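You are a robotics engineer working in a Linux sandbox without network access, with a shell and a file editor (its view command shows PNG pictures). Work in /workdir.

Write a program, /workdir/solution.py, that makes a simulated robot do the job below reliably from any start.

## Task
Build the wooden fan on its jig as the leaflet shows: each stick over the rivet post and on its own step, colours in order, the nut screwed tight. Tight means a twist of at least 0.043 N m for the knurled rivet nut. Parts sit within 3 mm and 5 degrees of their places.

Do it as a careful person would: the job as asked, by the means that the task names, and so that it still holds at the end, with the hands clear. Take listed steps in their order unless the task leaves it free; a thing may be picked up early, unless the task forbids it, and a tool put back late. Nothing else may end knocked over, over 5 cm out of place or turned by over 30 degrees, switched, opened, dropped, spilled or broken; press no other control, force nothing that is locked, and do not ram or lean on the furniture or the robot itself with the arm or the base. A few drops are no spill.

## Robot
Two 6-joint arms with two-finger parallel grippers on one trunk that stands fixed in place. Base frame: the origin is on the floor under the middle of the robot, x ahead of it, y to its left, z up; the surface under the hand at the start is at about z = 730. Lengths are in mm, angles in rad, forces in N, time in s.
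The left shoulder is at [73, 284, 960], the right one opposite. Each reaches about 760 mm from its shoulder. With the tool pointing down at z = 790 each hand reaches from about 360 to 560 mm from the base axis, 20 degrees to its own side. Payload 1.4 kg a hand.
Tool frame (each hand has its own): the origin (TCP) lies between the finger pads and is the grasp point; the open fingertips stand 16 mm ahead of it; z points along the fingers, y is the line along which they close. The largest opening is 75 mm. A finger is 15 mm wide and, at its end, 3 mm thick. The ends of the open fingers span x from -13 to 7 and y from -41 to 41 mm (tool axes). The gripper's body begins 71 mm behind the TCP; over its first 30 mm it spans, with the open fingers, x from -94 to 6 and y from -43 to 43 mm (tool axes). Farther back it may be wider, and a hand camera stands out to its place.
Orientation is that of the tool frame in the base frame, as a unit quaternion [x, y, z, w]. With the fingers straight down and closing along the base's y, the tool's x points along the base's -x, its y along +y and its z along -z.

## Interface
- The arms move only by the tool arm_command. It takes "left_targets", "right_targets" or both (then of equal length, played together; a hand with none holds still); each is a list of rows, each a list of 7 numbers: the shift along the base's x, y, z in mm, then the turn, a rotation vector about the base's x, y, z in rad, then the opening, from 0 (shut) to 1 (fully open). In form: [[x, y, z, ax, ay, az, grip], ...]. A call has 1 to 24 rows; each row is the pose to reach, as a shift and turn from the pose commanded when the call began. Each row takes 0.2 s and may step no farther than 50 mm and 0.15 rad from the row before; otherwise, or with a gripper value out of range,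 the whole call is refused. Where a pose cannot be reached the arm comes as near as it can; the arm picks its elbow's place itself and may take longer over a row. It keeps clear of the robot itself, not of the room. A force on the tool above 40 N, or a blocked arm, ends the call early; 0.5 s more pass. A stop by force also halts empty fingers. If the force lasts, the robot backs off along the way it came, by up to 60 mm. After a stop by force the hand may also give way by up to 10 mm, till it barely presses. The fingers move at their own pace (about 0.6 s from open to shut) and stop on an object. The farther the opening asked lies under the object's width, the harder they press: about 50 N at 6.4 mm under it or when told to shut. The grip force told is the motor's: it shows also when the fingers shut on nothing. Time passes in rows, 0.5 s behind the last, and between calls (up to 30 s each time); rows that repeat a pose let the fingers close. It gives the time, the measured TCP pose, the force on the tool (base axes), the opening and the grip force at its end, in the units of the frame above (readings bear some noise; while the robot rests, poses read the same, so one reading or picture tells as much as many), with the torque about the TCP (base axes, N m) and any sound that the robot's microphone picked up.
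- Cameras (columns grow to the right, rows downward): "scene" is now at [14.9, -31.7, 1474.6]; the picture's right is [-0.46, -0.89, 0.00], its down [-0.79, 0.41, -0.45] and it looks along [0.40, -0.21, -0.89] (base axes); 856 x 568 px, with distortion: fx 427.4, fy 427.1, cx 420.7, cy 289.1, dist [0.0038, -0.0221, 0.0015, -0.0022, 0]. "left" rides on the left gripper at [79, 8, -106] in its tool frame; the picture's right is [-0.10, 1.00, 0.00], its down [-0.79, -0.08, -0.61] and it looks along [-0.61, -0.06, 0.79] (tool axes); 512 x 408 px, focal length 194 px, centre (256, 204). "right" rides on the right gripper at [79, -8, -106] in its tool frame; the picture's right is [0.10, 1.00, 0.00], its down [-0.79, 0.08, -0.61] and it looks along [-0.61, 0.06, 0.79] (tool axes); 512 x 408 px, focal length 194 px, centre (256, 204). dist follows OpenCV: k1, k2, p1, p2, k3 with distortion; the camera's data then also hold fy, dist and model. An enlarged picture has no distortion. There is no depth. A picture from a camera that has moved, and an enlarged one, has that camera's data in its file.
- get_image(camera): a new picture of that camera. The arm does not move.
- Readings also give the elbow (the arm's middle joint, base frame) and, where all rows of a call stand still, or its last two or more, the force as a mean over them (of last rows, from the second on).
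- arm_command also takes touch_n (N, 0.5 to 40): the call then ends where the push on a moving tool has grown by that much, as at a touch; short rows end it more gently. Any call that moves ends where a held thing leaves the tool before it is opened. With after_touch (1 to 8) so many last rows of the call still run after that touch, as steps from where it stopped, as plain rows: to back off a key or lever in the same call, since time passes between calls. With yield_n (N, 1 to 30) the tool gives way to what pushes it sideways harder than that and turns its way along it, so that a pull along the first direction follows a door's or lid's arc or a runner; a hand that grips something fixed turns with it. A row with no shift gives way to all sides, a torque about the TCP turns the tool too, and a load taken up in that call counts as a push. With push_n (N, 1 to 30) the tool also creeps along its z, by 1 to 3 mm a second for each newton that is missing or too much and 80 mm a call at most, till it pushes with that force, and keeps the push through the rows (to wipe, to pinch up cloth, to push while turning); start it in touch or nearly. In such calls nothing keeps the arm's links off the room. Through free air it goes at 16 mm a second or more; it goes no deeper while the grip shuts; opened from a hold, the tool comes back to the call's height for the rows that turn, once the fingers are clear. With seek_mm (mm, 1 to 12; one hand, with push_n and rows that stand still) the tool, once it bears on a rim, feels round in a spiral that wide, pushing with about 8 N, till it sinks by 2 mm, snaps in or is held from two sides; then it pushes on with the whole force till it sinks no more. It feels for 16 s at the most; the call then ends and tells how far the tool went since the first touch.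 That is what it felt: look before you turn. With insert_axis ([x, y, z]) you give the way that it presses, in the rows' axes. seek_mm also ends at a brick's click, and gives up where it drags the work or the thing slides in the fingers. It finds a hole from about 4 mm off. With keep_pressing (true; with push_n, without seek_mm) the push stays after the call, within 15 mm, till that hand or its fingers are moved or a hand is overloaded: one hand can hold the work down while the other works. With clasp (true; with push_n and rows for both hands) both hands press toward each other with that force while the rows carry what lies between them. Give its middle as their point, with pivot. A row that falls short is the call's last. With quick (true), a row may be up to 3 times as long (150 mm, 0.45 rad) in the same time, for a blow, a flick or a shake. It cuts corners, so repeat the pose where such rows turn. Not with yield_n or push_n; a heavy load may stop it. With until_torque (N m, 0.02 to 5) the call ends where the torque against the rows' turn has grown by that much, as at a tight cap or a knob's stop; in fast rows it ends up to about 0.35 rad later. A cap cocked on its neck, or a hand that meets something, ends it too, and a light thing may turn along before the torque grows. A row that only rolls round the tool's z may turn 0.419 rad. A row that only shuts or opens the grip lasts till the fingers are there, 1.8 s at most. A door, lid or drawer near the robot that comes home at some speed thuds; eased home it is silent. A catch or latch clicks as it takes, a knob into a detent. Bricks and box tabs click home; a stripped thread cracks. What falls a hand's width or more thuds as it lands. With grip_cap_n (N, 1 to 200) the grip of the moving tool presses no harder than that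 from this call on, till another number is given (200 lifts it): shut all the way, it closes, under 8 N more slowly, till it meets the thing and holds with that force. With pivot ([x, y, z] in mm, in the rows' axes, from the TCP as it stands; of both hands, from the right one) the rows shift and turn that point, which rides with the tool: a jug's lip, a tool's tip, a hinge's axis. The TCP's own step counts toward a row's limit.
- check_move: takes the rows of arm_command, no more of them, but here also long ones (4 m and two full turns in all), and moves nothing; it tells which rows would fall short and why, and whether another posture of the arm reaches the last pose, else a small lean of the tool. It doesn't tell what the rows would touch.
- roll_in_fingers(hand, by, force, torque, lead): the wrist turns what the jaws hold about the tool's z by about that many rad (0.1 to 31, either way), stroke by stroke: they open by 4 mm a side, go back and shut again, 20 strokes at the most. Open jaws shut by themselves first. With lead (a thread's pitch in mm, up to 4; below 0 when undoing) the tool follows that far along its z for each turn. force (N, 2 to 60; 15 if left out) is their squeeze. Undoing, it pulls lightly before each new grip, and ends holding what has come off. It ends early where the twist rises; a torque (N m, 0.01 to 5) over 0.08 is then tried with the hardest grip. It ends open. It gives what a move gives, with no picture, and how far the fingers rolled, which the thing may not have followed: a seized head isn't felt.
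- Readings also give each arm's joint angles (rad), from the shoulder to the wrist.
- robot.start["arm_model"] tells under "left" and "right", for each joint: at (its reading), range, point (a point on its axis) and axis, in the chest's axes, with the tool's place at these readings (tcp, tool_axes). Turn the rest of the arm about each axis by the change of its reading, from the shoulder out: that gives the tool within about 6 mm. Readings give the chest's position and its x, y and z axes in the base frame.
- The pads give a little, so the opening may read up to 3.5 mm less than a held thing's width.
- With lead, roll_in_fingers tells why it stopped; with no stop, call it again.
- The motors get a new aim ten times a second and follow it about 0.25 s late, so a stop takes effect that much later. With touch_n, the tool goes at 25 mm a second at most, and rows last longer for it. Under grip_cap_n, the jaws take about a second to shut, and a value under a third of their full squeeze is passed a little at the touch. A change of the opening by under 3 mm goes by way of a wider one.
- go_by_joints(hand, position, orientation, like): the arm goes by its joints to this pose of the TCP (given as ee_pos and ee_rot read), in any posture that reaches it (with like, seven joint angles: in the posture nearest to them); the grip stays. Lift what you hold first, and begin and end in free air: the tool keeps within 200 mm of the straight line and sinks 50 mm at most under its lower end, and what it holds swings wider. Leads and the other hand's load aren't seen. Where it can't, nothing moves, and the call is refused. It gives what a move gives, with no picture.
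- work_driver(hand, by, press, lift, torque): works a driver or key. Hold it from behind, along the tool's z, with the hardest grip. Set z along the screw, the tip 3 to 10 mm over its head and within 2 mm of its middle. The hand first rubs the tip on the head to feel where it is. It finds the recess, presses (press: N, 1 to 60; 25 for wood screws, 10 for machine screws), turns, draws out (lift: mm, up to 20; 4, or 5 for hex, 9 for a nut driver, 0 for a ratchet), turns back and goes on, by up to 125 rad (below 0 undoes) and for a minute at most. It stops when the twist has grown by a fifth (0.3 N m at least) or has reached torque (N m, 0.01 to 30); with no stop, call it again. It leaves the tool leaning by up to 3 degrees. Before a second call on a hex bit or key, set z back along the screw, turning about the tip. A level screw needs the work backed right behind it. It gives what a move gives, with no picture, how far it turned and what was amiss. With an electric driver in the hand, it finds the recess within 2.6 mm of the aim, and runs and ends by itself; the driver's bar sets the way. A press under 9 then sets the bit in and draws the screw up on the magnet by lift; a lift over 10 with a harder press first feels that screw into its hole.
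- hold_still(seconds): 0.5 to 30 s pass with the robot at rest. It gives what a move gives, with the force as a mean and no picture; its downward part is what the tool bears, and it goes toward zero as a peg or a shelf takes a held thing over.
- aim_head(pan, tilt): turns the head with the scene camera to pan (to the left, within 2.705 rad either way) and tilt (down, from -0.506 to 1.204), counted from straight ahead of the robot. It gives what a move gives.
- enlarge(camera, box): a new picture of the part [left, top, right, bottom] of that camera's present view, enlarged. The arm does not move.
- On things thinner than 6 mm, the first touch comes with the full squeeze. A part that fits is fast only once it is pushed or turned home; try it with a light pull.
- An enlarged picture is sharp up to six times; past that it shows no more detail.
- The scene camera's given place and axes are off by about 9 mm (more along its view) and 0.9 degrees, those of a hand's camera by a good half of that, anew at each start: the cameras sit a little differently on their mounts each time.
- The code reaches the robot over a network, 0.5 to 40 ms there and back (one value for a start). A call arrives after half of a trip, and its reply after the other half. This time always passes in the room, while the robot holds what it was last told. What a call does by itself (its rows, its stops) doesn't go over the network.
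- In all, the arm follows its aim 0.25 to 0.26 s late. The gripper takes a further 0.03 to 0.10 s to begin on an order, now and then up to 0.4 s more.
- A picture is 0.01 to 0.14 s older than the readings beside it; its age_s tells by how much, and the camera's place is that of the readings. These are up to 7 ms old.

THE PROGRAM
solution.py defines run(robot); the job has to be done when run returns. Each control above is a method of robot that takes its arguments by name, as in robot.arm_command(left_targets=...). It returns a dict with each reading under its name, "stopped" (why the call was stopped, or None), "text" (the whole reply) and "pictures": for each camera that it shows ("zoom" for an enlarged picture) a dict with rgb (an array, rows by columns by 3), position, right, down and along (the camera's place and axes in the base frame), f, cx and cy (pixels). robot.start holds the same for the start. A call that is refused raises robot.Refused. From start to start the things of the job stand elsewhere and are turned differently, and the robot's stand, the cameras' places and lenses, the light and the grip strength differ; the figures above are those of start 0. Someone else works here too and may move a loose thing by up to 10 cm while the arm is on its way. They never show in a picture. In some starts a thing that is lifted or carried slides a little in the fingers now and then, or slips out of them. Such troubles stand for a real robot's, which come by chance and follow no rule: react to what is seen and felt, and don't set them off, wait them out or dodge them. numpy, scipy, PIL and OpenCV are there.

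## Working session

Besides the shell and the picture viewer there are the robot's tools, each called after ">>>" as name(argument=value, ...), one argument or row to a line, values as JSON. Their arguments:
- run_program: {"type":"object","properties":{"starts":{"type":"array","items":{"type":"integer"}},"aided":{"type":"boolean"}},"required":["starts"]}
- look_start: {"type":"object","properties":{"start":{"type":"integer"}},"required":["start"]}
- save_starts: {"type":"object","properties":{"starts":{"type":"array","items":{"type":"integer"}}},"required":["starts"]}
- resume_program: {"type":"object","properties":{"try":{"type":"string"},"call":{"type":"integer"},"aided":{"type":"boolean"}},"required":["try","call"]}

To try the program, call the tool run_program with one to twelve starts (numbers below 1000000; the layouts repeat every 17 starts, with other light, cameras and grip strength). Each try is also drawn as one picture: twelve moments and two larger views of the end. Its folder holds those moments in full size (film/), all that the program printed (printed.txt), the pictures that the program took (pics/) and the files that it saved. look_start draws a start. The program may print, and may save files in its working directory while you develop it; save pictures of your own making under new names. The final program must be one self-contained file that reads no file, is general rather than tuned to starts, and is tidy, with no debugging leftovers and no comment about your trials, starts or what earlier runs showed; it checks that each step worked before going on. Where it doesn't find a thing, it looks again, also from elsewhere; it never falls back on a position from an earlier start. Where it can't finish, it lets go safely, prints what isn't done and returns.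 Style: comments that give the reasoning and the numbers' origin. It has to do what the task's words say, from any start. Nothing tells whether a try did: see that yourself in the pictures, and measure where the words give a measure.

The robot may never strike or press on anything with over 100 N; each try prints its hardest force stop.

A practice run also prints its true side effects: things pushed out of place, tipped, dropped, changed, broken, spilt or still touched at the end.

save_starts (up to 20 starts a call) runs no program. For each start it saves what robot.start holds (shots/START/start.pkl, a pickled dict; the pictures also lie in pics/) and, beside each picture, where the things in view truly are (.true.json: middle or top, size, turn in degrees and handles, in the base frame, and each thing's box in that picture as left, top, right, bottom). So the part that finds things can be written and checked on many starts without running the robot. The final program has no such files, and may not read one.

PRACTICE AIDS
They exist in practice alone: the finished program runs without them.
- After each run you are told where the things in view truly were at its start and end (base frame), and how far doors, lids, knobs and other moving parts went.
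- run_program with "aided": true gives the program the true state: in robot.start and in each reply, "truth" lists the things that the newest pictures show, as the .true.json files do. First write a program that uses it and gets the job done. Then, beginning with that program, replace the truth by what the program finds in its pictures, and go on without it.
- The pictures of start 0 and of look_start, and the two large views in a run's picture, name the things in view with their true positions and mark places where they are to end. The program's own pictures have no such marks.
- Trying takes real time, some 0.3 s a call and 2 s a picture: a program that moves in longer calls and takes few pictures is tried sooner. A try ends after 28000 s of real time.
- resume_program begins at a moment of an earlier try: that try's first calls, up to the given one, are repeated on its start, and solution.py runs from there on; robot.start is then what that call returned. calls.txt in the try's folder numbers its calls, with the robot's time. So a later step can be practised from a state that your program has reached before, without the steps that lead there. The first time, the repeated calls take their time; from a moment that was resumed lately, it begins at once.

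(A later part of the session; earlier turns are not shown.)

```bash
cd /workdir; cat src/00_head* src/30_arm*
```

```text
"""Builds the wooden fan on its jig: post, washer, twelve sticks, washer, nut."""
import cv2
import numpy as np
from scipy.linalg import block_diag
from scipy.spatial.transform import Rotation

# ------------------------------------------------------------------------------------------
# Poses: 4 x 4 matrices, in mm and rad. A "step" is a shift followed by a rotation vector.
# ------------------------------------------------------------------------------------------

X, Y, Z = np.eye(3)
DEGREE = np.pi / 180


def turn(vector):
    return cv2.Rodrigues(np.asarray(vector, float))[0]


def pose(place=(0, 0, 0), rotation=np.eye(3)):
    matrix = np.eye(4)
    matrix[:3, :3], matrix[:3, 3] = rotation, place
    return matrix


def level(place=(0, 0, 0), yaw=0.0):
    return pose(place, turn(yaw * Z))


def raised(start, height):
    return pose(height * Z) @ start


def inverse(matrix):
    return pose(-matrix[:3, 3] @ matrix[:3, :3], matrix[:3, :3].T)


def apply(matrix, points):
    return np.asarray(points, float) @ matrix[:3, :3].T + matrix[:3, 3]


def yaw_of(matrix):
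    return np.arctan2(matrix[1, 0], matrix[0, 0])


def stepped(start, step):
    return pose(start[:3, 3] + step[:3], turn(step[3:]) @ start[:3, :3])


def step_between(start, end):
    rotation = Rotation.from_matrix(end[:3, :3] @ start[:3, :3].T)
    return np.r_[end[:3, 3] - start[:3, 3], rotation.as_rotvec()]


def length(vectors):
    return np.linalg.norm(vectors, axis=-1)


def unit(vectors):
    return vectors / np.maximum(length(vectors), 1e-9)[..., None]


def doubt(across, upward, tilt, yaw):
    """Covariance of a step, from standard deviations in mm and degrees."""
    return np.diag(np.r_[across, across, upward, np.array([tilt, tilt, yaw]) * DEGREE] ** 2)


class Trouble(Exception):
    """A step did not work out; the text says what was seen or felt."""


# ------------------------------------------------------------------------------------------
# An arm. Its links are those of robot.start["arm_model"].
# ------------------------------------------------------------------------------------------

SHOULDER_OUT, UPPER_ARM, FOREARM, WRIST_LINK = 20.0, 264.0, 252.2, 74.0
DOWN = pose(rotation=np.diag([-1.0, 1.0, -1.0]))
WRIST = np.array([-44.0, 0.0, -166.35])  # where the last two axes cross, in tool axes
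# Swing, shoulder, elbow (0 is straight), wrist pitch, wrist roll, spin: offset and axis of each.
CHAIN = [(0 * Z, Z), (SHOULDER_OUT * X, Y), (UPPER_ARM * Z, Y), (FOREARM * Z, Y),
         (-WRIST_LINK * Z, X), (0 * Z, Z)]
LOWEST = np.array([-2.5, -1.5, 0.12, -4.4, -1.5, -2.04])
HIGHEST = np.array([2.5, 2.0, 2.8, -1.38, 1.5, 2.04])
FRICTION = np.array([5.5, 16.0, 9.5, 7.5, 8.5, 8.0]) * 1e-3  # how far a moving joint trails
OPENING = 75.0


def hand(place, yaw=0.0, pitch=0.0, roll=0.0):
    """A tool pose, fingers down. Yaw is where the camera faces; pitch leans the fingers that way."""
    return pose(place, turn(yaw * Z) @ turn(-pitch * Y) @ turn(roll * X)) @ DOWN


class Arm:
    """Moves by true poses: the joints' offsets and what they leave over are learnt from pictures."""

    def __init__(self, robot, side):
        self.robot, self.side = robot, side
        self.sign = 1 if side == "left" else -1
        self.base = np.array([60.0, 300.0 * self.sign, 960.0])
        # Errors: those of the joints, a lasting step of the wrist, and one that holds for this posture.
        self.offsets, self.shift, self.leftover = np.zeros((3, 6))
        self.landings = np.zeros((0, 3, 6))  # of each: the joints, their ways, their added trail
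        self.opening, self.held, self.other, self.calibrated = OPENING, None, None, False
        self.rest = hand(self.base + [200, 0, 30])
        self.room = 0.0  # how far outward of the shoulder the room is known to be free
        self.read(robot.start)
        self.sent, self.seen_at = self.forward(self.joints), self.joints
        data = robot.start["pictures"][side]
        axes = Rotation.from_matrix(np.array([data["right"], data["down"], data["along"]]).T)
        self.mount = inverse(self.sent) @ pose(data["position"], axes.as_matrix())
        self.lens = Picture(data)

    def links(self, joints):
        frames = [pose(self.base)]
        for (offset, axis), angle in zip(CHAIN, joints):
            frames.append(frames[-1] @ pose(offset, turn(angle * axis)))
        return frames[1:]

    def forward(self, joints):
        return self.links(joints)[-1] @ DOWN @ pose(-WRIST)

    def solve(self, tools):
        """The joint angles for a tool pose, or for many; the elbow comes out straight if too far."""
        x, y, z = np.moveaxis(tools[..., :3, :3] @ WRIST + tools[..., :3, 3] - self.base, -1, 0)
        swing = np.arctan2(y, x)
        east, north, upward = np.moveaxis((tools @ DOWN)[..., :3, :3], (-2, -1), (0, 1))
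        outward = np.cos(swing) * east + np.sin(swing) * north
        sideways = np.cos(swing) * north - np.sin(swing) * east
        tilt = np.arctan2(outward[2], upward[2])
        out = np.hypot(x, y) - SHOULDER_OUT + WRIST_LINK * np.sin(tilt)
        up = z + WRIST_LINK * np.cos(tilt)
        cosine = (out ** 2 + up ** 2 - UPPER_ARM ** 2 - FOREARM ** 2) / (2 * UPPER_ARM * FOREARM)
        elbow = np.arccos(np.clip(cosine, -1, 1))
        shoulder = np.arctan2(out, up) - np.arctan2(FOREARM * np.sin(elbow),
                                                    UPPER_ARM + FOREARM * np.cos(elbow))
        return np.stack([swing, shoulder, elbow, tilt - shoulder - elbow,
                         -np.arcsin(np.clip(sideways[2], -1, 1)),
                         np.arctan2(sideways[0], sideways[1])], axis=-1)

    def joints_for(self, tool):
        """What the joints read when the tool truly has this pose."""
        wrist = stepped(tool @ pose(WRIST), -self.shift - self.leftover)
        return self.solve(wrist @ pose(-WRIST)) - self.offsets

    @property
    def place(self):
        """The true pose of the tool."""
        wrist = self.forward(self.joints + self.offsets) @ pose(WRIST)
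        return stepped(wrist, self.shift + self.leftover) @ pose(-WRIST)

    def leverage(self, point, joints=None):
        """The step that a point riding on the tool takes for a change of the three errors."""
        frames = self.links(self.joints + self.offsets if joints is None else joints)
        hinges = [(frame[:3, :3] @ axis, frame[:3, 3]) for frame, (_, axis) in zip(frames, CHAIN)]
        hinges += [(axis, frames[-1][:3, 3]) for axis in (X, Y, Z)]
        turns = np.array([np.r_[np.cross(axis, point - at), axis] for axis, at in hinges]).T
        return np.c_[turns[:, :6], np.tile(np.c_[np.eye(6, 3), turns[:, 6:]], 2)]

    def read(self, reply):
        position, orientation, angles, self.width, torque = (
            reply[f"{self.side}_{name}"] for name in ("ee_pos", "ee_rot", "joint angles", "grip_width", "torque"))
        self.reading = {"position": position, "orientation": orientation, "like": angles}
        self.joints = self.solve(pose(position, Rotation.from_quat(orientation).as_matrix()))
        self.twist = torque[2]

    def regain(self):
        """Rows count from the commanded pose, which no reading shows after a stop; this sets it anew."""
        here = self.forward(self.joints)
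        self.read(self.robot.go_by_joints(hand=self.side, **self.reading))
        self.sent = here

    def play(self, path, **options):
        """Runs through a list of joint angles, with more rows between those that lie far apart."""
        poses, last = [], self.solve(self.sent)
        for joints in np.clip(path, LOWEST, HIGHEST):
            gap = step_between(self.forward(last), self.forward(joints))
            rows = int(max(length(gap[:3]) / 40, length(gap[3:]) / 0.125)) + 1
            poses += [self.forward(last + (joints - last) * k / rows) for k in range(1, rows + 1)]
            last = joints
        for first in range(0, len(poses), 24):
            part = poses[first:first + 24]
            rows = [[*step_between(self.sent, row).tolist(), self.opening / OPENING] for row in part]
            reply = self.robot.arm_command(**{self.side + "_targets": rows}, **options)
            self.read(reply)
            self.sent = part[-1]
            if reply["stopped"] or "out of reach" in reply["text"]:
                self.sent = self.forward(self.joints)
                raise Trouble(f"the {self.side} arm fell short: {reply['stopped'] or 'out of reach'}")

    def lead(self, joints, ways):
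        """How far the command has to lead joints that move these ways, as met in like postures."""
        postures, went, added = self.landings.transpose(1, 0, 2)
        weights = np.exp(-(length(postures - joints)[:, None] / 0.5) ** 2) * np.where(went == ways, 1, 0.1)
        return ways * FRICTION + np.sum(weights * added, axis=0) / (weights.sum(axis=0) + 0.5)

    def line(self, start, end, stride):
        step = step_between(start, end)
        rows = int(length(step[:3]) / stride) + 1
        return np.array([self.joints_for(stepped(start, step * k / rows)) for k in range(rows + 1)])

    def move(self, tool, stride=15.0):
        """Goes straight to a pose near by, to within a few millimetres."""
        path = self.line(self.place, tool, stride)
        sure = np.clip(np.abs(path[-1] - path[0]) / FRICTION, 0, 1)
        self.play(path[1:] + sure * self.lead(path[-1], np.sign(path[-1] - path[0])))

    def travel(self, tool, height):
        """Goes up to a height, across, and down to a pose."""
        start = self.place
        over = [raised(end, max(0.0, height - end[2, 3])) for end in (start, tool)]
        first, last = map(self.joints_for, over)
        gap = step_between(*over)
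        rows = int(max(length(gap[:3]) / 35, np.abs(last - first).max() / 0.11,
                       length(gap[3:]) / 0.11)) + 1
        path = list(self.line(start, over[0], 20)[1:])
        for share in np.arange(1, rows + 1) / rows:
            between = self.forward(first + share * (last - first))
            between[2, 3] = (1 - share) * self.forward(first)[2, 3] + share * self.forward(last)[2, 3]
            path.append(self.solve(between))
        path += list(self.line(over[1], tool, 20)[1:])
        self.play(path + [path[-1] + self.lead(path[-1], np.sign(last - first))])

    def settle(self, tool, rise=20.0):
        """Comes down on a pose to within a millimetre.

        Friction and play leave a joint anywhere within a band. So each joint is first drawn
        back, and then all move steadily one way, led by just what they trail.
        """
        path = self.line(raised(tool, rise), tool, 2.5)
        if np.any(path < LOWEST) or np.any(path > HIGHEST):
            raise Trouble(f"the {self.side} arm does not reach there")
        self.ways = np.where(path[-1] < path[0], -1, 1)
        self.ways[[0, 4, 5]] = 1  # these hardly turn on the way down
        lead, back = self.lead(path[-1], self.ways), path[0] - 3.2 * self.ways * FRICTION
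        lift = self.line(self.place, raised(self.place, max(0.0, rise + tool[2, 3] - self.place[2, 3])), 15)
        self.play([*lift[1:], back, back, *(path + lead), path[-1] + lead])
        added = np.clip(path[-1] + lead - self.joints - self.ways * FRICTION, -0.015, 0.015)
        self.landings = np.vstack([self.landings, [[self.joints, self.ways, added]]])

    def sink(self, tool, stride=2.5):
        """Goes on down from where settle has left the joints."""
        path = self.line(self.place, tool, stride)
        self.play(np.vstack([path[1:], path[-1]]) + self.lead(path[-1], self.ways))

    def swing(self, axis, grip, start, end):
        """Turns the hand about an upright axis, each joint led by its friction; then stands still."""
        yaws = np.linspace(start, end, int(abs(end - start) / 0.11) + 2)
        path = np.array([self.joints_for(axis @ level(yaw=yaw) @ grip) for yaw in yaws])
        rates = np.gradient(path, axis=0)
        path += np.minimum(np.abs(rates) / 0.002, 1) * list(map(self.lead, path, np.sign(rates)))
        self.play([*path[1:], path[-1], path[-1]])

    def set_fingers(self, opening, squeeze=200):
        self.opening = float(opening)
        self.play([self.solve(self.sent)] * 2, grip_cap_n=squeeze)

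    def photograph(self, points, margin=6.0):
        """An enlarged picture that holds these points with a margin in mm, as far as it can."""
        whole = View(self.lens, self.place @ self.mount)
        pixels, rim = whole.project(points), margin * whole.scale(points)[:, None]
        size = np.array(whole.free.shape[::-1])
        low = np.clip((pixels - rim).min(axis=0), 0, size)
        high = np.clip((pixels + rim).max(axis=0), 0, size)
        half = size / 2 * max(((high - low) / size).max(), 1 / 6)  # sharp up to six times
        middle = np.clip((low + high) / 2, half, size - half)
        box = [int(round(edge)) for edge in (*(middle - half), *(middle + half))]
        return Picture(self.robot.enlarge(camera=self.side, box=box)["pictures"]["zoom"])

    def panorama(self):
        """The camera's view down to the palm, pieced together from four times enlarged tiles."""
        whole = self.robot.get_image(camera=self.side)["pictures"][self.side]["rgb"]
        high, wide = whole.shape[0] // 4, whole.shape[1] // 4
        tiles, rows = [], [[], [], []]
        for row, column in np.ndindex(3, 4):
            left, top = column * wide, row * high
            box = [left, top, left + wide, top + high]
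            tiles.append(self.robot.enlarge(camera=self.side, box=box)["pictures"]["zoom"])
            # Each picture sets its own exposure.
            gain = whole[top:top + high, left:left + wide].mean() / tiles[-1]["rgb"].mean()
            rows[row].append(gain * tiles[-1]["rgb"])
        return Picture({**tiles[0], "rgb": np.vstack([np.hstack(row) for row in rows])})
```

```bash
cd /workdir; cat src/10_shapes* src/20_vision* src/35_kinds*
```

```text
# ------------------------------------------------------------------------------------------
# Shapes. The sizes were measured in enlarged pictures of the hand cameras.
# ------------------------------------------------------------------------------------------

def ring(radius, z, x=0.0, y=0.0, corners=24):
    angles = np.arange(corners) * 2 * np.pi / corners
    return np.c_[x + radius * np.cos(angles), y + radius * np.sin(angles), np.full(corners, z)]


def rectangle(x0, x1, half_width, z):
    return np.array([[x0, -half_width, z], [x1, -half_width, z],
                     [x1, half_width, z], [x0, half_width, z]], float)


def slab(top, thickness):
    return np.vstack([top, top - thickness * Z])


def spun(profile, x=0.0, y=0.0, corners=24):
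    """The corners of a round body, from (radius, z) pairs."""
    return np.vstack([ring(radius, z, x, y, corners) for radius, z in profile])


def along(outline, spacing):
    """Evenly spaced rows of (point, direction) along a closed outline."""
    sides = np.roll(outline, -1, axis=0) - outline
    lengths = length(sides)
    ends = np.cumsum(lengths)
    count = max(4, int(ends[-1] / spacing))
    at = (np.arange(count) + 0.5) * ends[-1] / count
    side = np.searchsorted(ends, at)
    share = 1 - (ends[side] - at) / lengths[side]
    return np.c_[outline[side] + share[:, None] * sides[side], unit(sides[side])]


def contour(corners, eye):
    """The corners of a convex body that form its outline as seen from the eye."""
    rays = corners - eye
    ahead = unit(rays.mean(axis=0))
    across = np.linalg.svd(ahead[None])[2][1:]
    flat = rays @ across.T / (rays @ ahead)[:, None]
    return corners[cv2.convexHull(flat.astype(np.float32), returnPoints=False)[:, 0]]


class Shape:
    """What a thing looks like: sharp edges, and convex bodies whose outline depends on the view.

    bulk lists the convex bodies that hide what lies behind the thing.
    """

    def __init__(self, lines=(), bodies=(), bulk=(), spacing=1.0):
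        self.lines, self.bodies, self.spacing = list(lines), list(bodies), spacing
        self.bulk = list(bulk) or self.bodies

    def edges(self, eye):
        outlines = [along(contour(body, eye), self.spacing) for body in self.bodies]
        return np.vstack(self.lines + outlines)


# The jig: origin in the middle of the socket, on the plate's top; x along the fan's middle.
TABLE = 730.0
PLATE = TABLE + 12
STEP_ANGLES = (5.5 - np.arange(12)) * 12.5 * DEGREE
STEP_HEIGHTS = np.r_[3.9, 7.5 + 2.2 * np.arange(11)]
PLATE_TOP = rectangle(-27.15, 182.7, 165, 0)
PLATE_MIDDLE = PLATE_TOP.mean(axis=0)
SOCKET_DEPTH = 8.0
STICK_LEVEL = 750.0  # the top of a stick on its rack


RACK = slab(rectangle(-20, 181, 70, -10), 10)  # the piece of a rack's board under and beside a stick


def jig_shape():
    lines = [along(PLATE_TOP, 5), along(rectangle(-8.23, 8.23, 8.23, 0), 1.5)]
    for angle, height in zip(STEP_ANGLES, STEP_HEIGHTS):
        lines.append(along(apply(level(yaw=angle), rectangle(129, 146.8, 9.57, height)), 4.6))
    return Shape(lines, bulk=[slab(PLATE_TOP, PLATE - TABLE)])


# A stick: origin in the middle of its hole, on its top face; x toward the tip.
STICK_SIDE = np.array([(-9, 2.9), (-5.9, 7), (0, 8), (8.5, 6.95), (35, 5.55), (155, 11.1),
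                       (164.7, 8.4), (169.6, 2.9)])
DIAMOND_PITCH = 12.6
DIAMONDS = 76.1 + DIAMOND_PITCH * np.arange(7)
HOLE = 3.25


def stick_shape(thickness):
    side = np.c_[STICK_SIDE, np.zeros(len(STICK_SIDE))]
    outline = np.vstack([side * [1, -1, 1], side[::-1]])
    lines = [along(outline, 2), along(ring(HOLE, 0), 0.8)]
    for x, half_width in zip(DIAMONDS, np.linspace(2.9, 5.9, 7)):
        lines.append(along(np.array([[x - 4.7, 0, 0], [x, -half_width, 0],
                                     [x + 4.7, 0, 0], [x, half_width, 0]]), 2.5))
    return Shape(lines, bulk=[slab(outline, thickness)])


# The post: origin under its square foot. The washer: in the middle of its top face.
# The nut: in the middle of the rim between its fluted side and its dome.
POST_HEIGHT, FOOT_HEIGHT, WASHER_HEIGHT, NUT_HEIGHT = 51.6, 7.6, 3.8, 10.0
FOOT_TOP = rectangle(-7.62, 7.62, 7.62, FOOT_HEIGHT)
SHAFT = spun([(2.77, FOOT_HEIGHT), (2.77, POST_HEIGHT - 2.8), (1.5, POST_HEIGHT)])
POST = Shape(bodies=[slab(FOOT_TOP, FOOT_HEIGHT), SHAFT], spacing=0.8)
SUNK_POST = Shape([along(FOOT_TOP, 0.8)], [SHAFT], spacing=0.8)
WASHER = Shape([along(ring(3.4, 0), 0.8)], [spun([(8.12, -0.4), (8.12, -3.0)])], spacing=0.8)
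NUT = Shape([along(ring(9.23, 0), 0.5)], [spun([(0, 4), (9.23, 0), (9.23, -NUT_HEIGHT)])], spacing=0.8)

# The gripper, in tool axes. A finger's flat end lies 16 mm ahead of the TCP; from there its
# back slopes away and it grows thicker.
TIP, TIP_BACK, TIP_FRONT = 16.0, -5.8, 6.3
PALM = np.array([[x, y, z] for x in (-94, 7) for y in (-62, 62) for z in (-62, -100)], float)


def fingers(width, z, inner, outer):
    """Both fingers from their ends back to z, where they span inner to outer beyond the opening."""
    return [np.array([[x, side * (width / 2 + y), at]
                      for at, faces in ((TIP, (0, 2.8)), (z, (inner, outer)))
                      for x in (TIP_FRONT, TIP_BACK - 0.9 * (TIP - at)) for y in faces])
            for side in (-1, 1)]


def gripper_bulk(width):
    return fingers(width, -14, 0.6, 8.3) + fingers(width, -62, 3, 27) + [PALM]


def end_of(bodies, z, eye):
    """The outline of bodies beyond this z, as seen from the eye."""
    edges = Shape(bodies=bodies, spacing=0.6).edges(eye)
    return Shape([edges[edges[:, 2] > z]])


# ------------------------------------------------------------------------------------------
# Seeing: a shape's edges are drawn into a picture and moved until they lie on real edges.
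# ------------------------------------------------------------------------------------------

class Picture:
    def __init__(self, data):
        self.rgb = data["rgb"].astype(np.float32)
        self.focal = data["f"]
        self.centre = np.array([data["cx"], data["cy"]]) - 0.5  # given from the pixel's corner
        # The root evens out the grain between dark and bright parts.
        self.tone = cv2.GaussianBlur(np.sqrt(self.rgb), (0, 0), 0.8)


def sample(image, pixels):
    flat = pixels.reshape(len(pixels), -1, 2).astype(np.float32)
    values = cv2.remap(image, flat, None, cv2.INTER_LINEAR, borderMode=cv2.BORDER_REPLICATE)
    return values.reshape(pixels.shape[:-1] + image.shape[2:])


class View:
    """A picture, the camera's pose, and the parts of it that no known body hides."""

    def __init__(self, picture, camera, bodies=(), margin=1.5):
        self.picture, self.camera, self.eye = picture, camera, camera[:3, 3]
        self.free = np.zeros(picture.rgb.shape[:2], np.uint8)
        self.free[3:-3, 3:-3] = 1
        for body in bodies:
            outline = cv2.convexHull(np.clip(self.project(body), -9000, 9000).astype(np.int32))
            rim = 2 * margin * self.scale(body).min() + 2
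            cv2.fillConvexPoly(self.free, outline, 0)
            cv2.polylines(self.free, [outline], True, 0, int(min(rim, 100)))

    def scale(self, points):
        """Pixels for a millimetre at these points."""
        return self.picture.focal / np.maximum((points - self.eye) @ self.camera[:3, 2], 10)

    def project(self, points):
        across = (points - self.eye) @ self.camera[:3, :2]
        return across * self.scale(points)[..., None] + self.picture.centre

    def cell(self, pixels):
        """The row and column of each pixel; what lies outside falls on the hidden border."""
        rows, columns = self.free.shape
        return (np.clip(pixels[..., 1] + 0.5, 0, rows - 1).astype(int),
                np.clip(pixels[..., 0] + 0.5, 0, columns - 1).astype(int))

    def sees(self, points):
        return self.free[self.cell(self.project(points))] > 0

    def colour(self, points):
        return sample(self.picture.rgb, self.project(points))

    def on_plane(self, pixels, z):
        """Where the rays through these pixels meet a level plane."""
        across = (np.asarray(pixels) - self.picture.centre) / self.picture.focal
        rays = across @ self.camera[:3, :2].T + self.camera[:3, 2]
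        return self.eye + rays * ((z - self.eye[2]) / np.minimum(rays[..., 2:], -1e-3))

    def draw(self, shape, place):
        """A shape's edge points, their pixels, and the edges' normals in the picture."""
        edges = shape.edges(apply(inverse(place), self.eye))
        points = apply(place, edges[:, :3])
        pixels = self.project(points)
        ahead = unit(self.project(points + 0.1 * edges[:, 3:] @ place[:3, :3].T) - pixels)
        return points, pixels, ahead[:, ::-1] * [1, -1]


def match_edges(view, shape, place, reach):
    """Looks across each drawn edge, up to reach mm, for the strongest near change of colour.

    Gives for each visible edge point: how far off the change lies (mm), whether it is a clear
    one, the size of a pixel there (mm), and how a step of the shape moves the edge toward it.
    """
    points, pixels, normals = view.draw(shape, place)
    seen = view.free[view.cell(pixels)] > 0
    if not seen.any():
        return np.zeros((0, 9))
    points, pixels, normals = points[seen], pixels[seen], normals[seen]
    scale = view.scale(points)
    stride = np.maximum(reach * scale, 3.0) / 10
    offsets = stride[:, None] * np.arange(-11, 12)
    across = pixels[:, None] + offsets[..., None] * normals[:, None]
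    half = np.maximum(stride, 1.0)[:, None, None] * normals[:, None]
    sideways = half[..., ::-1] * [1, -1]
    change = length(sum(sample(view.picture.tone, across + k * sideways + half)
                        - sample(view.picture.tone, across + k * sideways - half)
                        for k in (-1, 0, 1))) / 3
    before, middle, after = change[:, :-2], change[:, 1:-1], change[:, 2:]
    peaks = np.minimum(middle, 2.5) * (middle >= before) * (middle >= after)
    peaks *= view.free[view.cell(across[:, 1:-1])]
    best = np.argmax(peaks * np.exp(-0.5 * (np.arange(-10, 11) / 8) ** 2), axis=1)
    row = np.arange(len(best))
    before, middle, after = before[row, best], middle[row, best], after[row, best]
    fine = np.clip(0.5 * (before - after) / np.minimum(before - 2 * middle + after, -1e-6), -1, 1)
    off = (best - 10 + fine) * stride / scale
    slant = ((pixels - view.picture.centre) * normals).sum(axis=1) / view.picture.focal
    push = np.c_[normals, -slant] @ view.camera[:3, :3].T
    return np.c_[off, peaks[row, best] > 0.3, 1 / scale, push, np.cross(points - place[:3, 3], push)]


class Fit:
    """The step that lays a shape on its edges, weighed against the doubt in its pose.

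    quality is the share of its visible edge points that then lie on a real edge, and
    doubt is what doubt remains.
    """

    def __init__(self, views, shape, place, prior, reach, step=np.zeros(6)):
        stiffness = np.linalg.inv(prior)
        for span in [*np.geomspace(reach, 0.5, 5), 0.5]:
            rows = np.vstack([match_edges(view, shape, stepped(place, step), span) for view in views])
            off, clear, pixel, moves = rows[:, 0], rows[:, 1], rows[:, 2], rows[:, 3:]
            noise = np.maximum(0.15 + 0.4 * pixel, span / 4)
            # Neighbouring points share their errors, so all together count as 60 at most.
            trust = clear * min(1.0, 60 / max(len(rows), 1)) / noise ** 2
            for _ in range(4):
                weighed = moves.T * (trust / (1 + (off / noise) ** 2))
                certainty = weighed @ moves + stiffness
                change = np.linalg.solve(certainty, weighed @ off - stiffness @ step)
                step, off = step + change, off - moves @ change
        self.step, self.pose, self.doubt = step, stepped(place, step), np.linalg.inv(certainty)
        self.shape, self.count = shape, len(rows)
        self.quality = np.sum(clear * (np.abs(off) < 0.2 + 0.7 * pixel)) / max(len(rows), 20)


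def scan(view, shape, place, radius, yaws, keep):
    """Slides and turns a shape over its plane; gives the steps to where it lies best on edges."""
    grid = max(0.7, radius / 18)
    line = np.arange(-radius, radius + grid / 2, grid)
    shifts = np.array([[x, y, 0] for x in line for y in line], np.float32)
    drawn = [view.draw(shape, stepped(place, np.r_[0, 0, 0, 0, 0, yaw])) for yaw in yaws]
    reached = np.vstack([points for points, _, _ in drawn]) + radius * rectangle(-1, 1, 1, 0)[:, None]
    window = tuple(slice(max(at.min() - 20, 0), at.max() + 20) for at in view.cell(view.project(reached)))
    blur = max(1.0, 0.5 * grid * view.scale(place[:3, 3]))
    soft = cv2.GaussianBlur(view.picture.tone[window], (0, 0), blur)
    down, right = (np.float32(blur) * slope for slope in np.gradient(soft, axis=(0, 1)))
    tensor = np.zeros(view.picture.tone.shape, np.float32)
    tensor[window] = np.dstack([(a * b).sum(axis=2) * view.free[window]
                                for a, b in ((right, right), (right, down), (down, down))])
    steps, scores = [], []
    for yaw, (points, _, normals) in zip(yaws, drawn):
        some = slice(None, None, len(points) // 150 + 1)
        (u, v), points = normals[some].T, points[some]
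        found = tensor[view.cell(view.project(points + shifts[:, None]))]
        crosswise = np.abs((found * np.c_[u * u, 2 * u * v, v * v]).sum(axis=2))
        lengthwise = np.abs(found[..., 0] + found[..., 2] - crosswise)
        # Change along an edge speaks against it; the cap keeps one glaring edge from winning.
        scores.append(np.clip(np.sqrt(crosswise) - np.sqrt(lengthwise), -0.2, 0.6).mean(axis=1))
        steps.append(np.c_[shifts, np.zeros((len(shifts), 2)), np.full(len(shifts), yaw)])
    steps, scores, best = np.vstack(steps), np.concatenate(scores), []
    for _ in range(keep):
        best.append(steps[np.argmax(scores)])
        scores[length(steps[:, :2] - best[-1][:2]) < 3 * grid] = -1
    return best, grid


def best_fit(views, shape, place, prior, radius, yaws=(0.0,), keep=3, lift=0.0):
    """The best of the fits that start from the likeliest places within radius, at this lift."""
    steps, grid = scan(views[0], shape, raised(place, lift), radius, yaws, keep)
    fits = [Fit(views, shape, place, prior, max(1.5, 2 * grid), step + lift * np.eye(6)[2]) for step in steps]
    return max(fits, key=lambda fit: fit.quality)


# ------------------------------------------------------------------------------------------
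# The kinds of parts, and how each is held.
# ------------------------------------------------------------------------------------------

class Kind:
    """A kind of part; lengths are in its own axes.

    bottom: the z of its underside. at, middle: the x and z where the pads bear. width: how wide
    it is there. ends: how low the fingertips go. folds: in how many turns about z it fits its place.
    """

    def __init__(self, shape, bottom, width=0.0, at=0.0, middle=0.0, ends=0.0, folds=1):
        self.shape, self.bottom, self.width, self.folds = shape, bottom, width, folds
        self.at, self.middle, self.ends = at, middle, ends
        self.corners = np.vstack(shape.bulk)
        if folds == 1:
            # Leaning the hand buys reach. Turned round, it sees the hole only between its fingers.
            ways = [(yaw / 25, yaw, pitch, roll) for yaw in (0, 180) for pitch in range(-8, 25, 8)
                    for roll in range(-15, 16, 5)]
        else:
            ways = [(0, yaw, pitch, 0) for yaw in range(0, 360, 15) for pitch in range(-32, 33, 8)]
        extra, _, pitches, self.rolls = np.array(ways).T
        self.costs = extra + (pitches / 11) ** 2 + (self.rolls / 7) ** 2
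        self.grips = np.array([self.grip(*angles) for angles in np.array(ways)[:, 1:] * DEGREE])

    def grip(self, yaw, pitch, roll):
        """The tool's pose in the part's axes."""
        end_width, slope = TIP_FRONT - TIP_BACK, np.tan(max(pitch, 1e-3))
        # A leaning finger meets the part only near the front corner of its end.
        depth = self.middle - self.ends
        behind = (min(depth / slope, end_width) - depth * slope) / 2
        corner = [-behind, 0, self.ends + end_width * np.sin(max(-pitch, 0))]
        return (level(self.at * X, yaw) @ pose(self.middle * Z, turn(roll * X)) @ pose(-self.middle * Z)
                @ hand(corner, 0, pitch) @ pose([-TIP_FRONT, 0, -TIP]))


def stick_kind(thickness):
    # Held at its narrow waist, the fingers stay clear of the rack's rail and near the hole.
    return Kind(stick_shape(thickness), -thickness, 11.0, 35.0, -thickness / 2, -thickness - 2.5)


JIG_KIND = Kind(jig_shape(), TABLE - PLATE)
STICK_KIND, GUARD_KIND = stick_kind(2.2), stick_kind(3.6)
POST_KIND = Kind(POST, 0.0, 5.8, 0.0, POST_HEIGHT - 10, POST_HEIGHT - 17, folds=4)
WASHER_KIND = Kind(WASHER, -WASHER_HEIGHT, 16.0, 0.0, -1.9, -WASHER_HEIGHT - 1, folds=24)
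NUT_KIND = Kind(NUT, -NUT_HEIGHT, 18.5, 0.0, -3.0, 2.5 - NUT_HEIGHT, folds=24)
```

```bash
cd /workdir; cat src/40_world* src/45_search* src/50_plan*
```

```text
# ------------------------------------------------------------------------------------------
# What is known of the arms' errors and of the things' poses: one Kalman filter over them all.
# ------------------------------------------------------------------------------------------

OFFSET_DOUBT = np.diag((np.array([0.8, 0.8, 1.2, 3.5, 2.5, 3.5]) * DEGREE) ** 2)
SHIFT_DOUBT = doubt(2.5, 2.5, 0.5, 0.5)
LEFTOVER_DOUBT = doubt(2.0, 2.0, 0.6, 0.6)  # sag, which changes with the posture
PLAY_DOUBT = doubt(0.4, 0.4, 0.15, 0.15)  # play, which changes with any move


class Thing:
    """pose is in the axes of what carries the thing (an arm or the jig), else in the base frame."""

    def __init__(self, name, kind):
        self.name, self.kind, self.shape = name, kind, kind.shape
        self.pose, self.carrier, self.came_from = None, None, None

    @property
    def place(self):
        return self.carrier.place @ self.pose if self.carrier else self.pose

    @property
    def bulk(self):
        return [apply(self.place, body) for body in self.shape.bulk]


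def first_doubt(arm):
    """Whatever its joints' offsets, an arm reads nearly the true place straight ahead of its shoulder."""
    ahead, mix = hand([350, arm.base[1], 800]), np.eye(18)
    mix[6:9, :6] = -arm.leverage(ahead[:3, 3], arm.solve(ahead))[:3, :6]
    return mix @ block_diag(OFFSET_DOUBT, SHIFT_DOUBT, LEFTOVER_DOUBT) @ mix.T


class World:
    def __init__(self, arms):
        self.arms, self.things = arms, []
        self.doubt = block_diag(*map(first_doubt, arms))

    def slot(self, owner):
        """Where an arm's errors, or a thing's pose, stand in the state."""
        if owner in self.arms:
            return 18 * self.arms.index(owner) + np.arange(18)
        return 18 * len(self.arms) + 6 * self.things.index(owner) + np.arange(6)

    def put(self, thing, place, spread):
        """Sets a thing's pose anew, forgetting what was known of it."""
        if thing not in self.things:
            self.things.append(thing)
            self.doubt = np.pad(self.doubt, (0, 6))
        thing.pose, thing.carrier, slot = place, None, self.slot(thing)
        self.doubt[slot], self.doubt[:, slot] = 0, 0
        self.doubt[np.ix_(slot, slot)] = spread

    def forget(self, thing):
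        slot = self.slot(thing)
        self.doubt = np.delete(np.delete(self.doubt, slot, axis=0), slot, axis=1)
        self.things.remove(thing)

    def loosen(self, thing, spread):
        self.doubt[np.ix_(self.slot(thing), self.slot(thing))] += spread

    def fade(self, arm):
        """The leftover holds for one posture: the farther the arm has gone, the less of it stays."""
        moved = length(arm.joints - arm.seen_at)
        keep, slot = np.exp(-moved), self.slot(arm)[12:]
        self.doubt[slot] *= keep
        self.doubt[:, slot] *= keep
        self.doubt[np.ix_(slot, slot)] += (1 - keep ** 2) * LEFTOVER_DOUBT + (moved > 0.002) * PLAY_DOUBT
        arm.leftover, arm.seen_at = keep * arm.leftover, arm.joints

    def effect(self, arm, thing):
        """How errors of the state displace a thing as this arm's camera sees it."""
        effect = np.zeros((6, len(self.doubt)))
        effect[:, self.slot(thing)] = np.eye(6)
        effect[:, self.slot(arm)] = -arm.leverage(thing.pose[:3, 3])
        return effect

    def expect(self, arm, thing):
        self.fade(arm)
        effect = self.effect(arm, thing)
        return effect @ self.doubt @ effect.T

    def learn(self, arm, thing, fit):
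        prior = self.expect(arm, thing)
        gain = self.doubt @ self.effect(arm, thing).T @ np.linalg.inv(prior)
        seen = inverse(arm.place) @ fit.pose
        change = gain @ fit.step
        self.doubt -= gain @ (prior - fit.doubt) @ gain.T
        self.doubt = (self.doubt + self.doubt.T) / 2
        for each in self.arms:
            errors = np.r_[each.offsets, each.shift, each.leftover] + change[self.slot(each)]
            each.offsets, each.shift, each.leftover = errors.reshape(3, 6)
        for each in self.things:
            if not each.carrier:
                each.pose = stepped(each.pose, change[self.slot(each)])
        # The update is linear; the leftover takes up the rest, so that the hand lies
        # toward the thing exactly as it was seen.
        arm.leftover += step_between(arm.place @ pose(WRIST), thing.pose @ inverse(seen) @ pose(WRIST))



# ------------------------------------------------------------------------------------------
# Searching a wide view for likely places of things. The edge fit has the last word.
# ------------------------------------------------------------------------------------------

# The hue of each stick's wood (degrees), with its cream diamonds taken as white. Guards have none.
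COLOURS = {"guard": None, "red": -4, "orange": 21, "yellow": 56, "green": 135, "blue": 223}


def stick_colour(view, place):
    """The name of a stick's colour, or None where too little of it shows."""
    # Each diamond is compared with the wood right next to it, which lies in the same shade.
    cream, plain = (apply(place, np.outer(xs, X)) for xs in (DIAMONDS, DIAMONDS - DIAMOND_PITCH / 2))
    seen = view.sees(cream) & view.sees(plain)
    if seen.sum() < 3:
        return None
    shares = view.colour(plain[seen]) / (view.colour(cream[seen]) + 1)
    share = shares[np.argsort(shares.min(axis=1))[:3]].mean(axis=0)  # those least paled by glare
    tint = share @ np.exp(1j * np.array([0, 120, 240]) * DEGREE)
    if abs(tint) < 0.27 * (1 - share.min()):
        return "guard"
    return max(list(COLOURS)[1:], key=lambda name: np.cos(np.angle(tint) - COLOURS[name] * DEGREE))


def is_white(view, place):
    colour = np.median(view.colour(apply(place, ring(5.7, 0))), axis=0)
    return colour.min() > 0.7 * colour.max()


class Chart:
    """A view laid out on a level plane, at one pixel a millimetre: rows along x, columns along y."""

    HEIGHT = 745.0  # between the table and the sticks on their racks

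    def __init__(self, view):
        self.view, self.corner = view, np.array([STAND[1, 0], view.eye[1] - 420, self.HEIGHT])
        points = self.corner + np.moveaxis(np.indices((600, 840, 1)), 0, -1)[:, :, 0]
        steep = unit(view.eye - points)[..., 2] > 0.5  # flatter views are blurred and full of glare
        self.known = (view.sees(points) & steep).astype(np.uint8)
        # In logarithms, a difference between neighbours does not depend on the light.
        tone = np.log(cv2.GaussianBlur(view.colour(points), (0, 0), 0.8) + 6)
        self.pale, self.golden = tone.min(axis=2), tone[..., :2].mean(axis=2) - tone[..., 2]

    def place(self, view, cell, z, yaw=0.0):
        """The pose at height z that shows in this cell, by a newer estimate of the same view."""
        pixels = self.view.project(self.corner + np.r_[cell, 0] + [0 * X, turn(yaw * Z) @ X])
        middle, ahead = view.on_plane(pixels, z)
        return level(middle, np.arctan2(*(ahead - middle)[1::-1]))

    def spots(self, image, width, contrast, areas, longest):
        """The cells and areas of patches that are less wide than width and stand out by contrast."""
        disc = cv2.getStructuringElement(cv2.MORPH_ELLIPSE, (width, width))
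        above = cv2.morphologyEx(image, cv2.MORPH_TOPHAT, disc)
        # Cut off at half their height, strong patches keep their true size.
        marked = (above > np.maximum(contrast, cv2.dilate(above, np.ones((5, 5))) / 2)) * self.known
        _, _, boxes, middles = cv2.connectedComponentsWithStats(marked, connectivity=4)
        right = (boxes[:, 4] > areas[0]) & (boxes[:, 4] < areas[1]) & (boxes[:, 2:4].max(axis=1) < longest)
        return middles[right, ::-1], boxes[right, 4]

    def sticks(self):
        """The middle cell and the yaw of each row of seven diamonds; they grow toward the tip."""
        cells, areas = self.spots(self.pale, 13, 0.15, (10, 110), 18)
        apart, rows = length(cells[:, None] - cells) / (DIAMONDS[-1] - DIAMONDS[0]), []
        for first, last in np.argwhere(np.abs(apart - 1) < 0.2):
            off = length(np.linspace(cells[first], cells[last], 7)[:, None] - cells)
            row = off.argmin(axis=1)
            if off.min(axis=1).max() < 2.2 and areas[row[4:]].sum() > areas[row[:3]].sum():
                rows.append((cells[row].mean(axis=0), np.arctan2(*(cells[last] - cells[first])[::-1])))
        return rows

    def small_parts(self, kind):
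        if kind is WASHER_KIND:
            return self.spots(self.pale, 21, 0.2, (90, 330), 24)[0]
        return self.spots(self.golden, 31, 0.25, (70, 900), 75)[0]

    def plates(self):
        """Middle cells and yaws where a plate is paler than what lies round it and than its steps."""
        coarse, half = 4, 60
        known, pale = (cv2.resize(np.float32(image), None, None, 1 / coarse, 1 / coarse, cv2.INTER_AREA)
                       for image in (self.known, self.pale * self.known))
        across = np.moveaxis(np.mgrid[-half:half + 1, -half:half + 1, :1], 0, -1)[:, :, 0]
        yaws, scores, best = np.arange(0, 360, 6) * DEGREE, [], []
        for yaw in yaws:
            points = coarse * across @ turn(yaw * Z)
            outside = (np.abs(points) - (PLATE_TOP[2] - PLATE_MIDDLE))[..., :2].max(axis=-1)
            x, y, _ = np.moveaxis(points + PLATE_MIDDLE, -1, 0)
            steps = (np.abs(np.hypot(x, y) - 138) < 10) & (np.abs(np.arctan2(y, x)) < STEP_ANGLES[0])
            means = []
            for part in ((outside < 0) & (outside > -20), (outside > 0) & (outside < 20), steps):
                total, share = (cv2.filter2D(image, -1, np.float32(part / part.sum()),
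                                             borderType=cv2.BORDER_CONSTANT) for image in (pale, known))
                means.append(np.where(share > 0.5, total / np.maximum(share, 0.5), np.nan))
            rim, around, steps = means
            scores.append(np.nan_to_num(np.minimum(rim - around, (rim - steps) / 2)))
        scores = np.array(scores)
        for _ in range(3):
            at, row, column = np.unravel_index(np.argmax(scores), scores.shape)
            best.append((coarse * (np.array([row, column]) + 0.5), yaws[at]))
            scores[np.cos(yaws - yaws[at]) > 0.9, max(row - 15, 0):row + 15, max(column - 15, 0):column + 15] = 0
        return best


# ------------------------------------------------------------------------------------------
# Choosing the arm and the grip. Costs have no unit; 1 is "a little awkward".
# ------------------------------------------------------------------------------------------

CRUISE = 835.0  # the TCP's height on its way: the fingertips pass 30 mm over the standing post
STAND = np.array([[-300, -430, 0], [140, 430, 893]], float)  # what the shoulders are mounted on
# The corners of the palm and of the camera's bracket, from where check_move finds the stand;
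# the last one lies under the camera and keeps its view free.
HAND_CORNERS = np.array([[x, side * y, z] for side in (-1, 1) for x, y, z in (
    (-104, 82, -70), (25, 82, -70), (-104, 82, -130), (25, 82, -130), (120, 25, -140), (85, 15, -80))])
HANDOVER = 4.0  # the cost of laying a part down and taking it up anew


def gaps(places, points, corners):
    """How near points that ride on each of many poses come to the upright box round the corners."""
    points = points @ np.swapaxes(places[..., :3, :3], -1, -2) + places[..., None, :3, 3]
    outside = np.maximum(corners.min(axis=0) - points, points - corners.max(axis=0))
    return length(np.maximum(outside, 0)).min(axis=-1)


def clearances(places, points, obstacles):
    """The gaps to each of the obstacles, which are given as (pose, corners)."""
    return np.array([gaps(inverse(place) @ places, points, corners) for place, corners in obstacles])


def strain(arm, tools):
    """Grows as the joints near their limits on the way down to these poses; endless beyond them."""
    joints = arm.solve(np.array([pose(up * Z - arm.shift[:3]) @ tools for up in (0, 45)])) - arm.offsets
    room = np.minimum(joints - LOWEST, HIGHEST - joints).min(axis=0)
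    # What the arm could still stretch: sag and the joints' offsets can use up some 20 mm of it.
    slack = (UPPER_ARM + FOREARM) * (1 - np.cos(joints[..., 2].min(axis=0) / 2))
    possible = (room.min(axis=-1) > 0.04) & (slack > 12) & (gaps(tools, HAND_CORNERS, STAND) > 10)
    room = np.maximum(room, 0.04)
    # Two hands with their cameras need some 280 mm between their wrists.
    apart = length((tools @ pose(WRIST))[..., :2, 3] - apply(arm.other.rest, WRIST)[:2])
    # Beyond the outermost thing there may be a wall, and one of glass does not show.
    outward = (arm.sign * (tools[..., 1, :3] @ HAND_CORNERS.T + tools[..., 1, 3:] - arm.base[1])).max(axis=-1)
    cost = (np.sum(0.06 / room / (room + 0.15), axis=-1) + (28 / np.maximum(slack, 12)) ** 2
            + np.clip(280 - apart, 0, None) / 5 + np.clip(outward - arm.room - 30, 0, None) / 8)
    return np.where(possible, cost, np.inf)


def lies_flat(kind, places):
    """Whether a thin part has no room under it; on a rack it lies 6 mm higher than the plate."""
    return (places[..., 2, 3] + kind.bottom < PLATE + 3) & (kind.ends < kind.bottom)


def taking(arm, kind, places):
    """The cost of each grip on a part at these places. A rolled hand can't reach a flat floor."""
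    askew = lies_flat(kind, places)[..., None] & (kind.rolls != 0)
    return np.where(askew, np.inf, kind.costs + strain(arm, places[..., None, :, :] @ kind.grips))


def free_spots(kind, obstacles, table):
    """Poses on the known part of the table where a part can lie with room for the fingers."""
    (near, right), (far, left) = table
    yaws = np.arange(0, 360, 10 if kind.folds == 1 else 360) * DEGREE
    spots = np.array([level([x, y, TABLE - kind.bottom], yaw) @ pose(-kind.at * X)
                      for x in np.arange(near, far, 15) for y in np.arange(right, left, 30)
                      for yaw in yaws])
    outline = along(contour(kind.corners, 1000 * Z), 12)[:, :3]
    for obstacle in obstacles:
        spots = spots[clearances(spots, outline, [obstacle])[0] > 20]
    points = (spots @ np.c_[outline, np.ones(len(outline))].T)[:, :2].transpose(0, 2, 1)
    return spots[np.all((points > table[0]) & (points < table[1]), axis=(1, 2))]


def plan(arms, thing, goals, jig, obstacles, table):
    """How best to get a part to one of the goals: (cost, arm, grip, goal, whether that is all).

    Where no grip serves both ends, the goal is a spot on the table from which another does.
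    """
    kind = thing.kind
    tips = np.vstack(fingers(kind.width + 19, 0, 0, 6))
    near = clearances(thing.pose @ kind.grips, tips, obstacles)
    high = [apply(*obstacle)[:, 2].max() > thing.pose[2, 3] + kind.ends - 1 for obstacle in obstacles]
    crowding = np.sum(np.clip(12 - near[high], 0, None) ** 2, axis=0) / 12
    take = np.array([taking(arm, kind, thing.pose) + crowding for arm in arms])[:, None]
    tools = jig @ goals[:, None] @ kind.grips
    # Facing along the fan, the camera has the whole jig in view. Its -x is where the tool faces.
    facing = (1 + tools[..., :3, 0] @ jig[:3, 0]) * (kind.folds > 1)
    put = np.array([strain(arm, tools) + facing for arm in arms])
    options = [(take + put, goals, True)]
    spots = free_spots(kind, obstacles, table) if (take + put).min() > HANDOVER + 2 else []
    if len(spots):
        again = np.array([taking(arm, kind, spots) for arm in arms])
        onward = (again + put.min(axis=1, keepdims=True)).min(axis=(0, 2))
        lay = np.array([strain(arm, spots[:, None] @ kind.grips) for arm in arms])
        options.append((take + lay + onward[:, None] + HANDOVER, spots, False))
    costs, ends, direct = min(options, key=lambda option: option[0].min())
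    arm, end, grip = np.unravel_index(np.argmin(costs), costs.shape)
    return costs.min(), arms[arm], kind.grips[grip], ends[end], direct


def best_stroke(arms, axis):
    """The arm, the grip and the yaws (from, to) for the easiest long turn about an upright axis."""
    yaws, strokes = np.arange(0, 540, 15) * DEGREE, []
    for arm in arms:
        for pitch in (-8, 0, 8, 16):
            grip = NUT_KIND.grip(0, pitch * DEGREE, 0)
            costs = strain(arm, np.array([axis @ level(yaw=yaw) @ grip for yaw in yaws]))
            strokes += [(costs[end:end + span + 1].max() + (pitch / 8) ** 2 + 50 / span,
                         arm, grip, yaws[end + span], yaws[end])
                        for end in range(24) for span in range(3, 12)]
    cost, *stroke = min(strokes, key=lambda stroke: stroke[0])
    if cost == np.inf:
        raise Trouble("neither arm can turn the nut")
    return stroke
```

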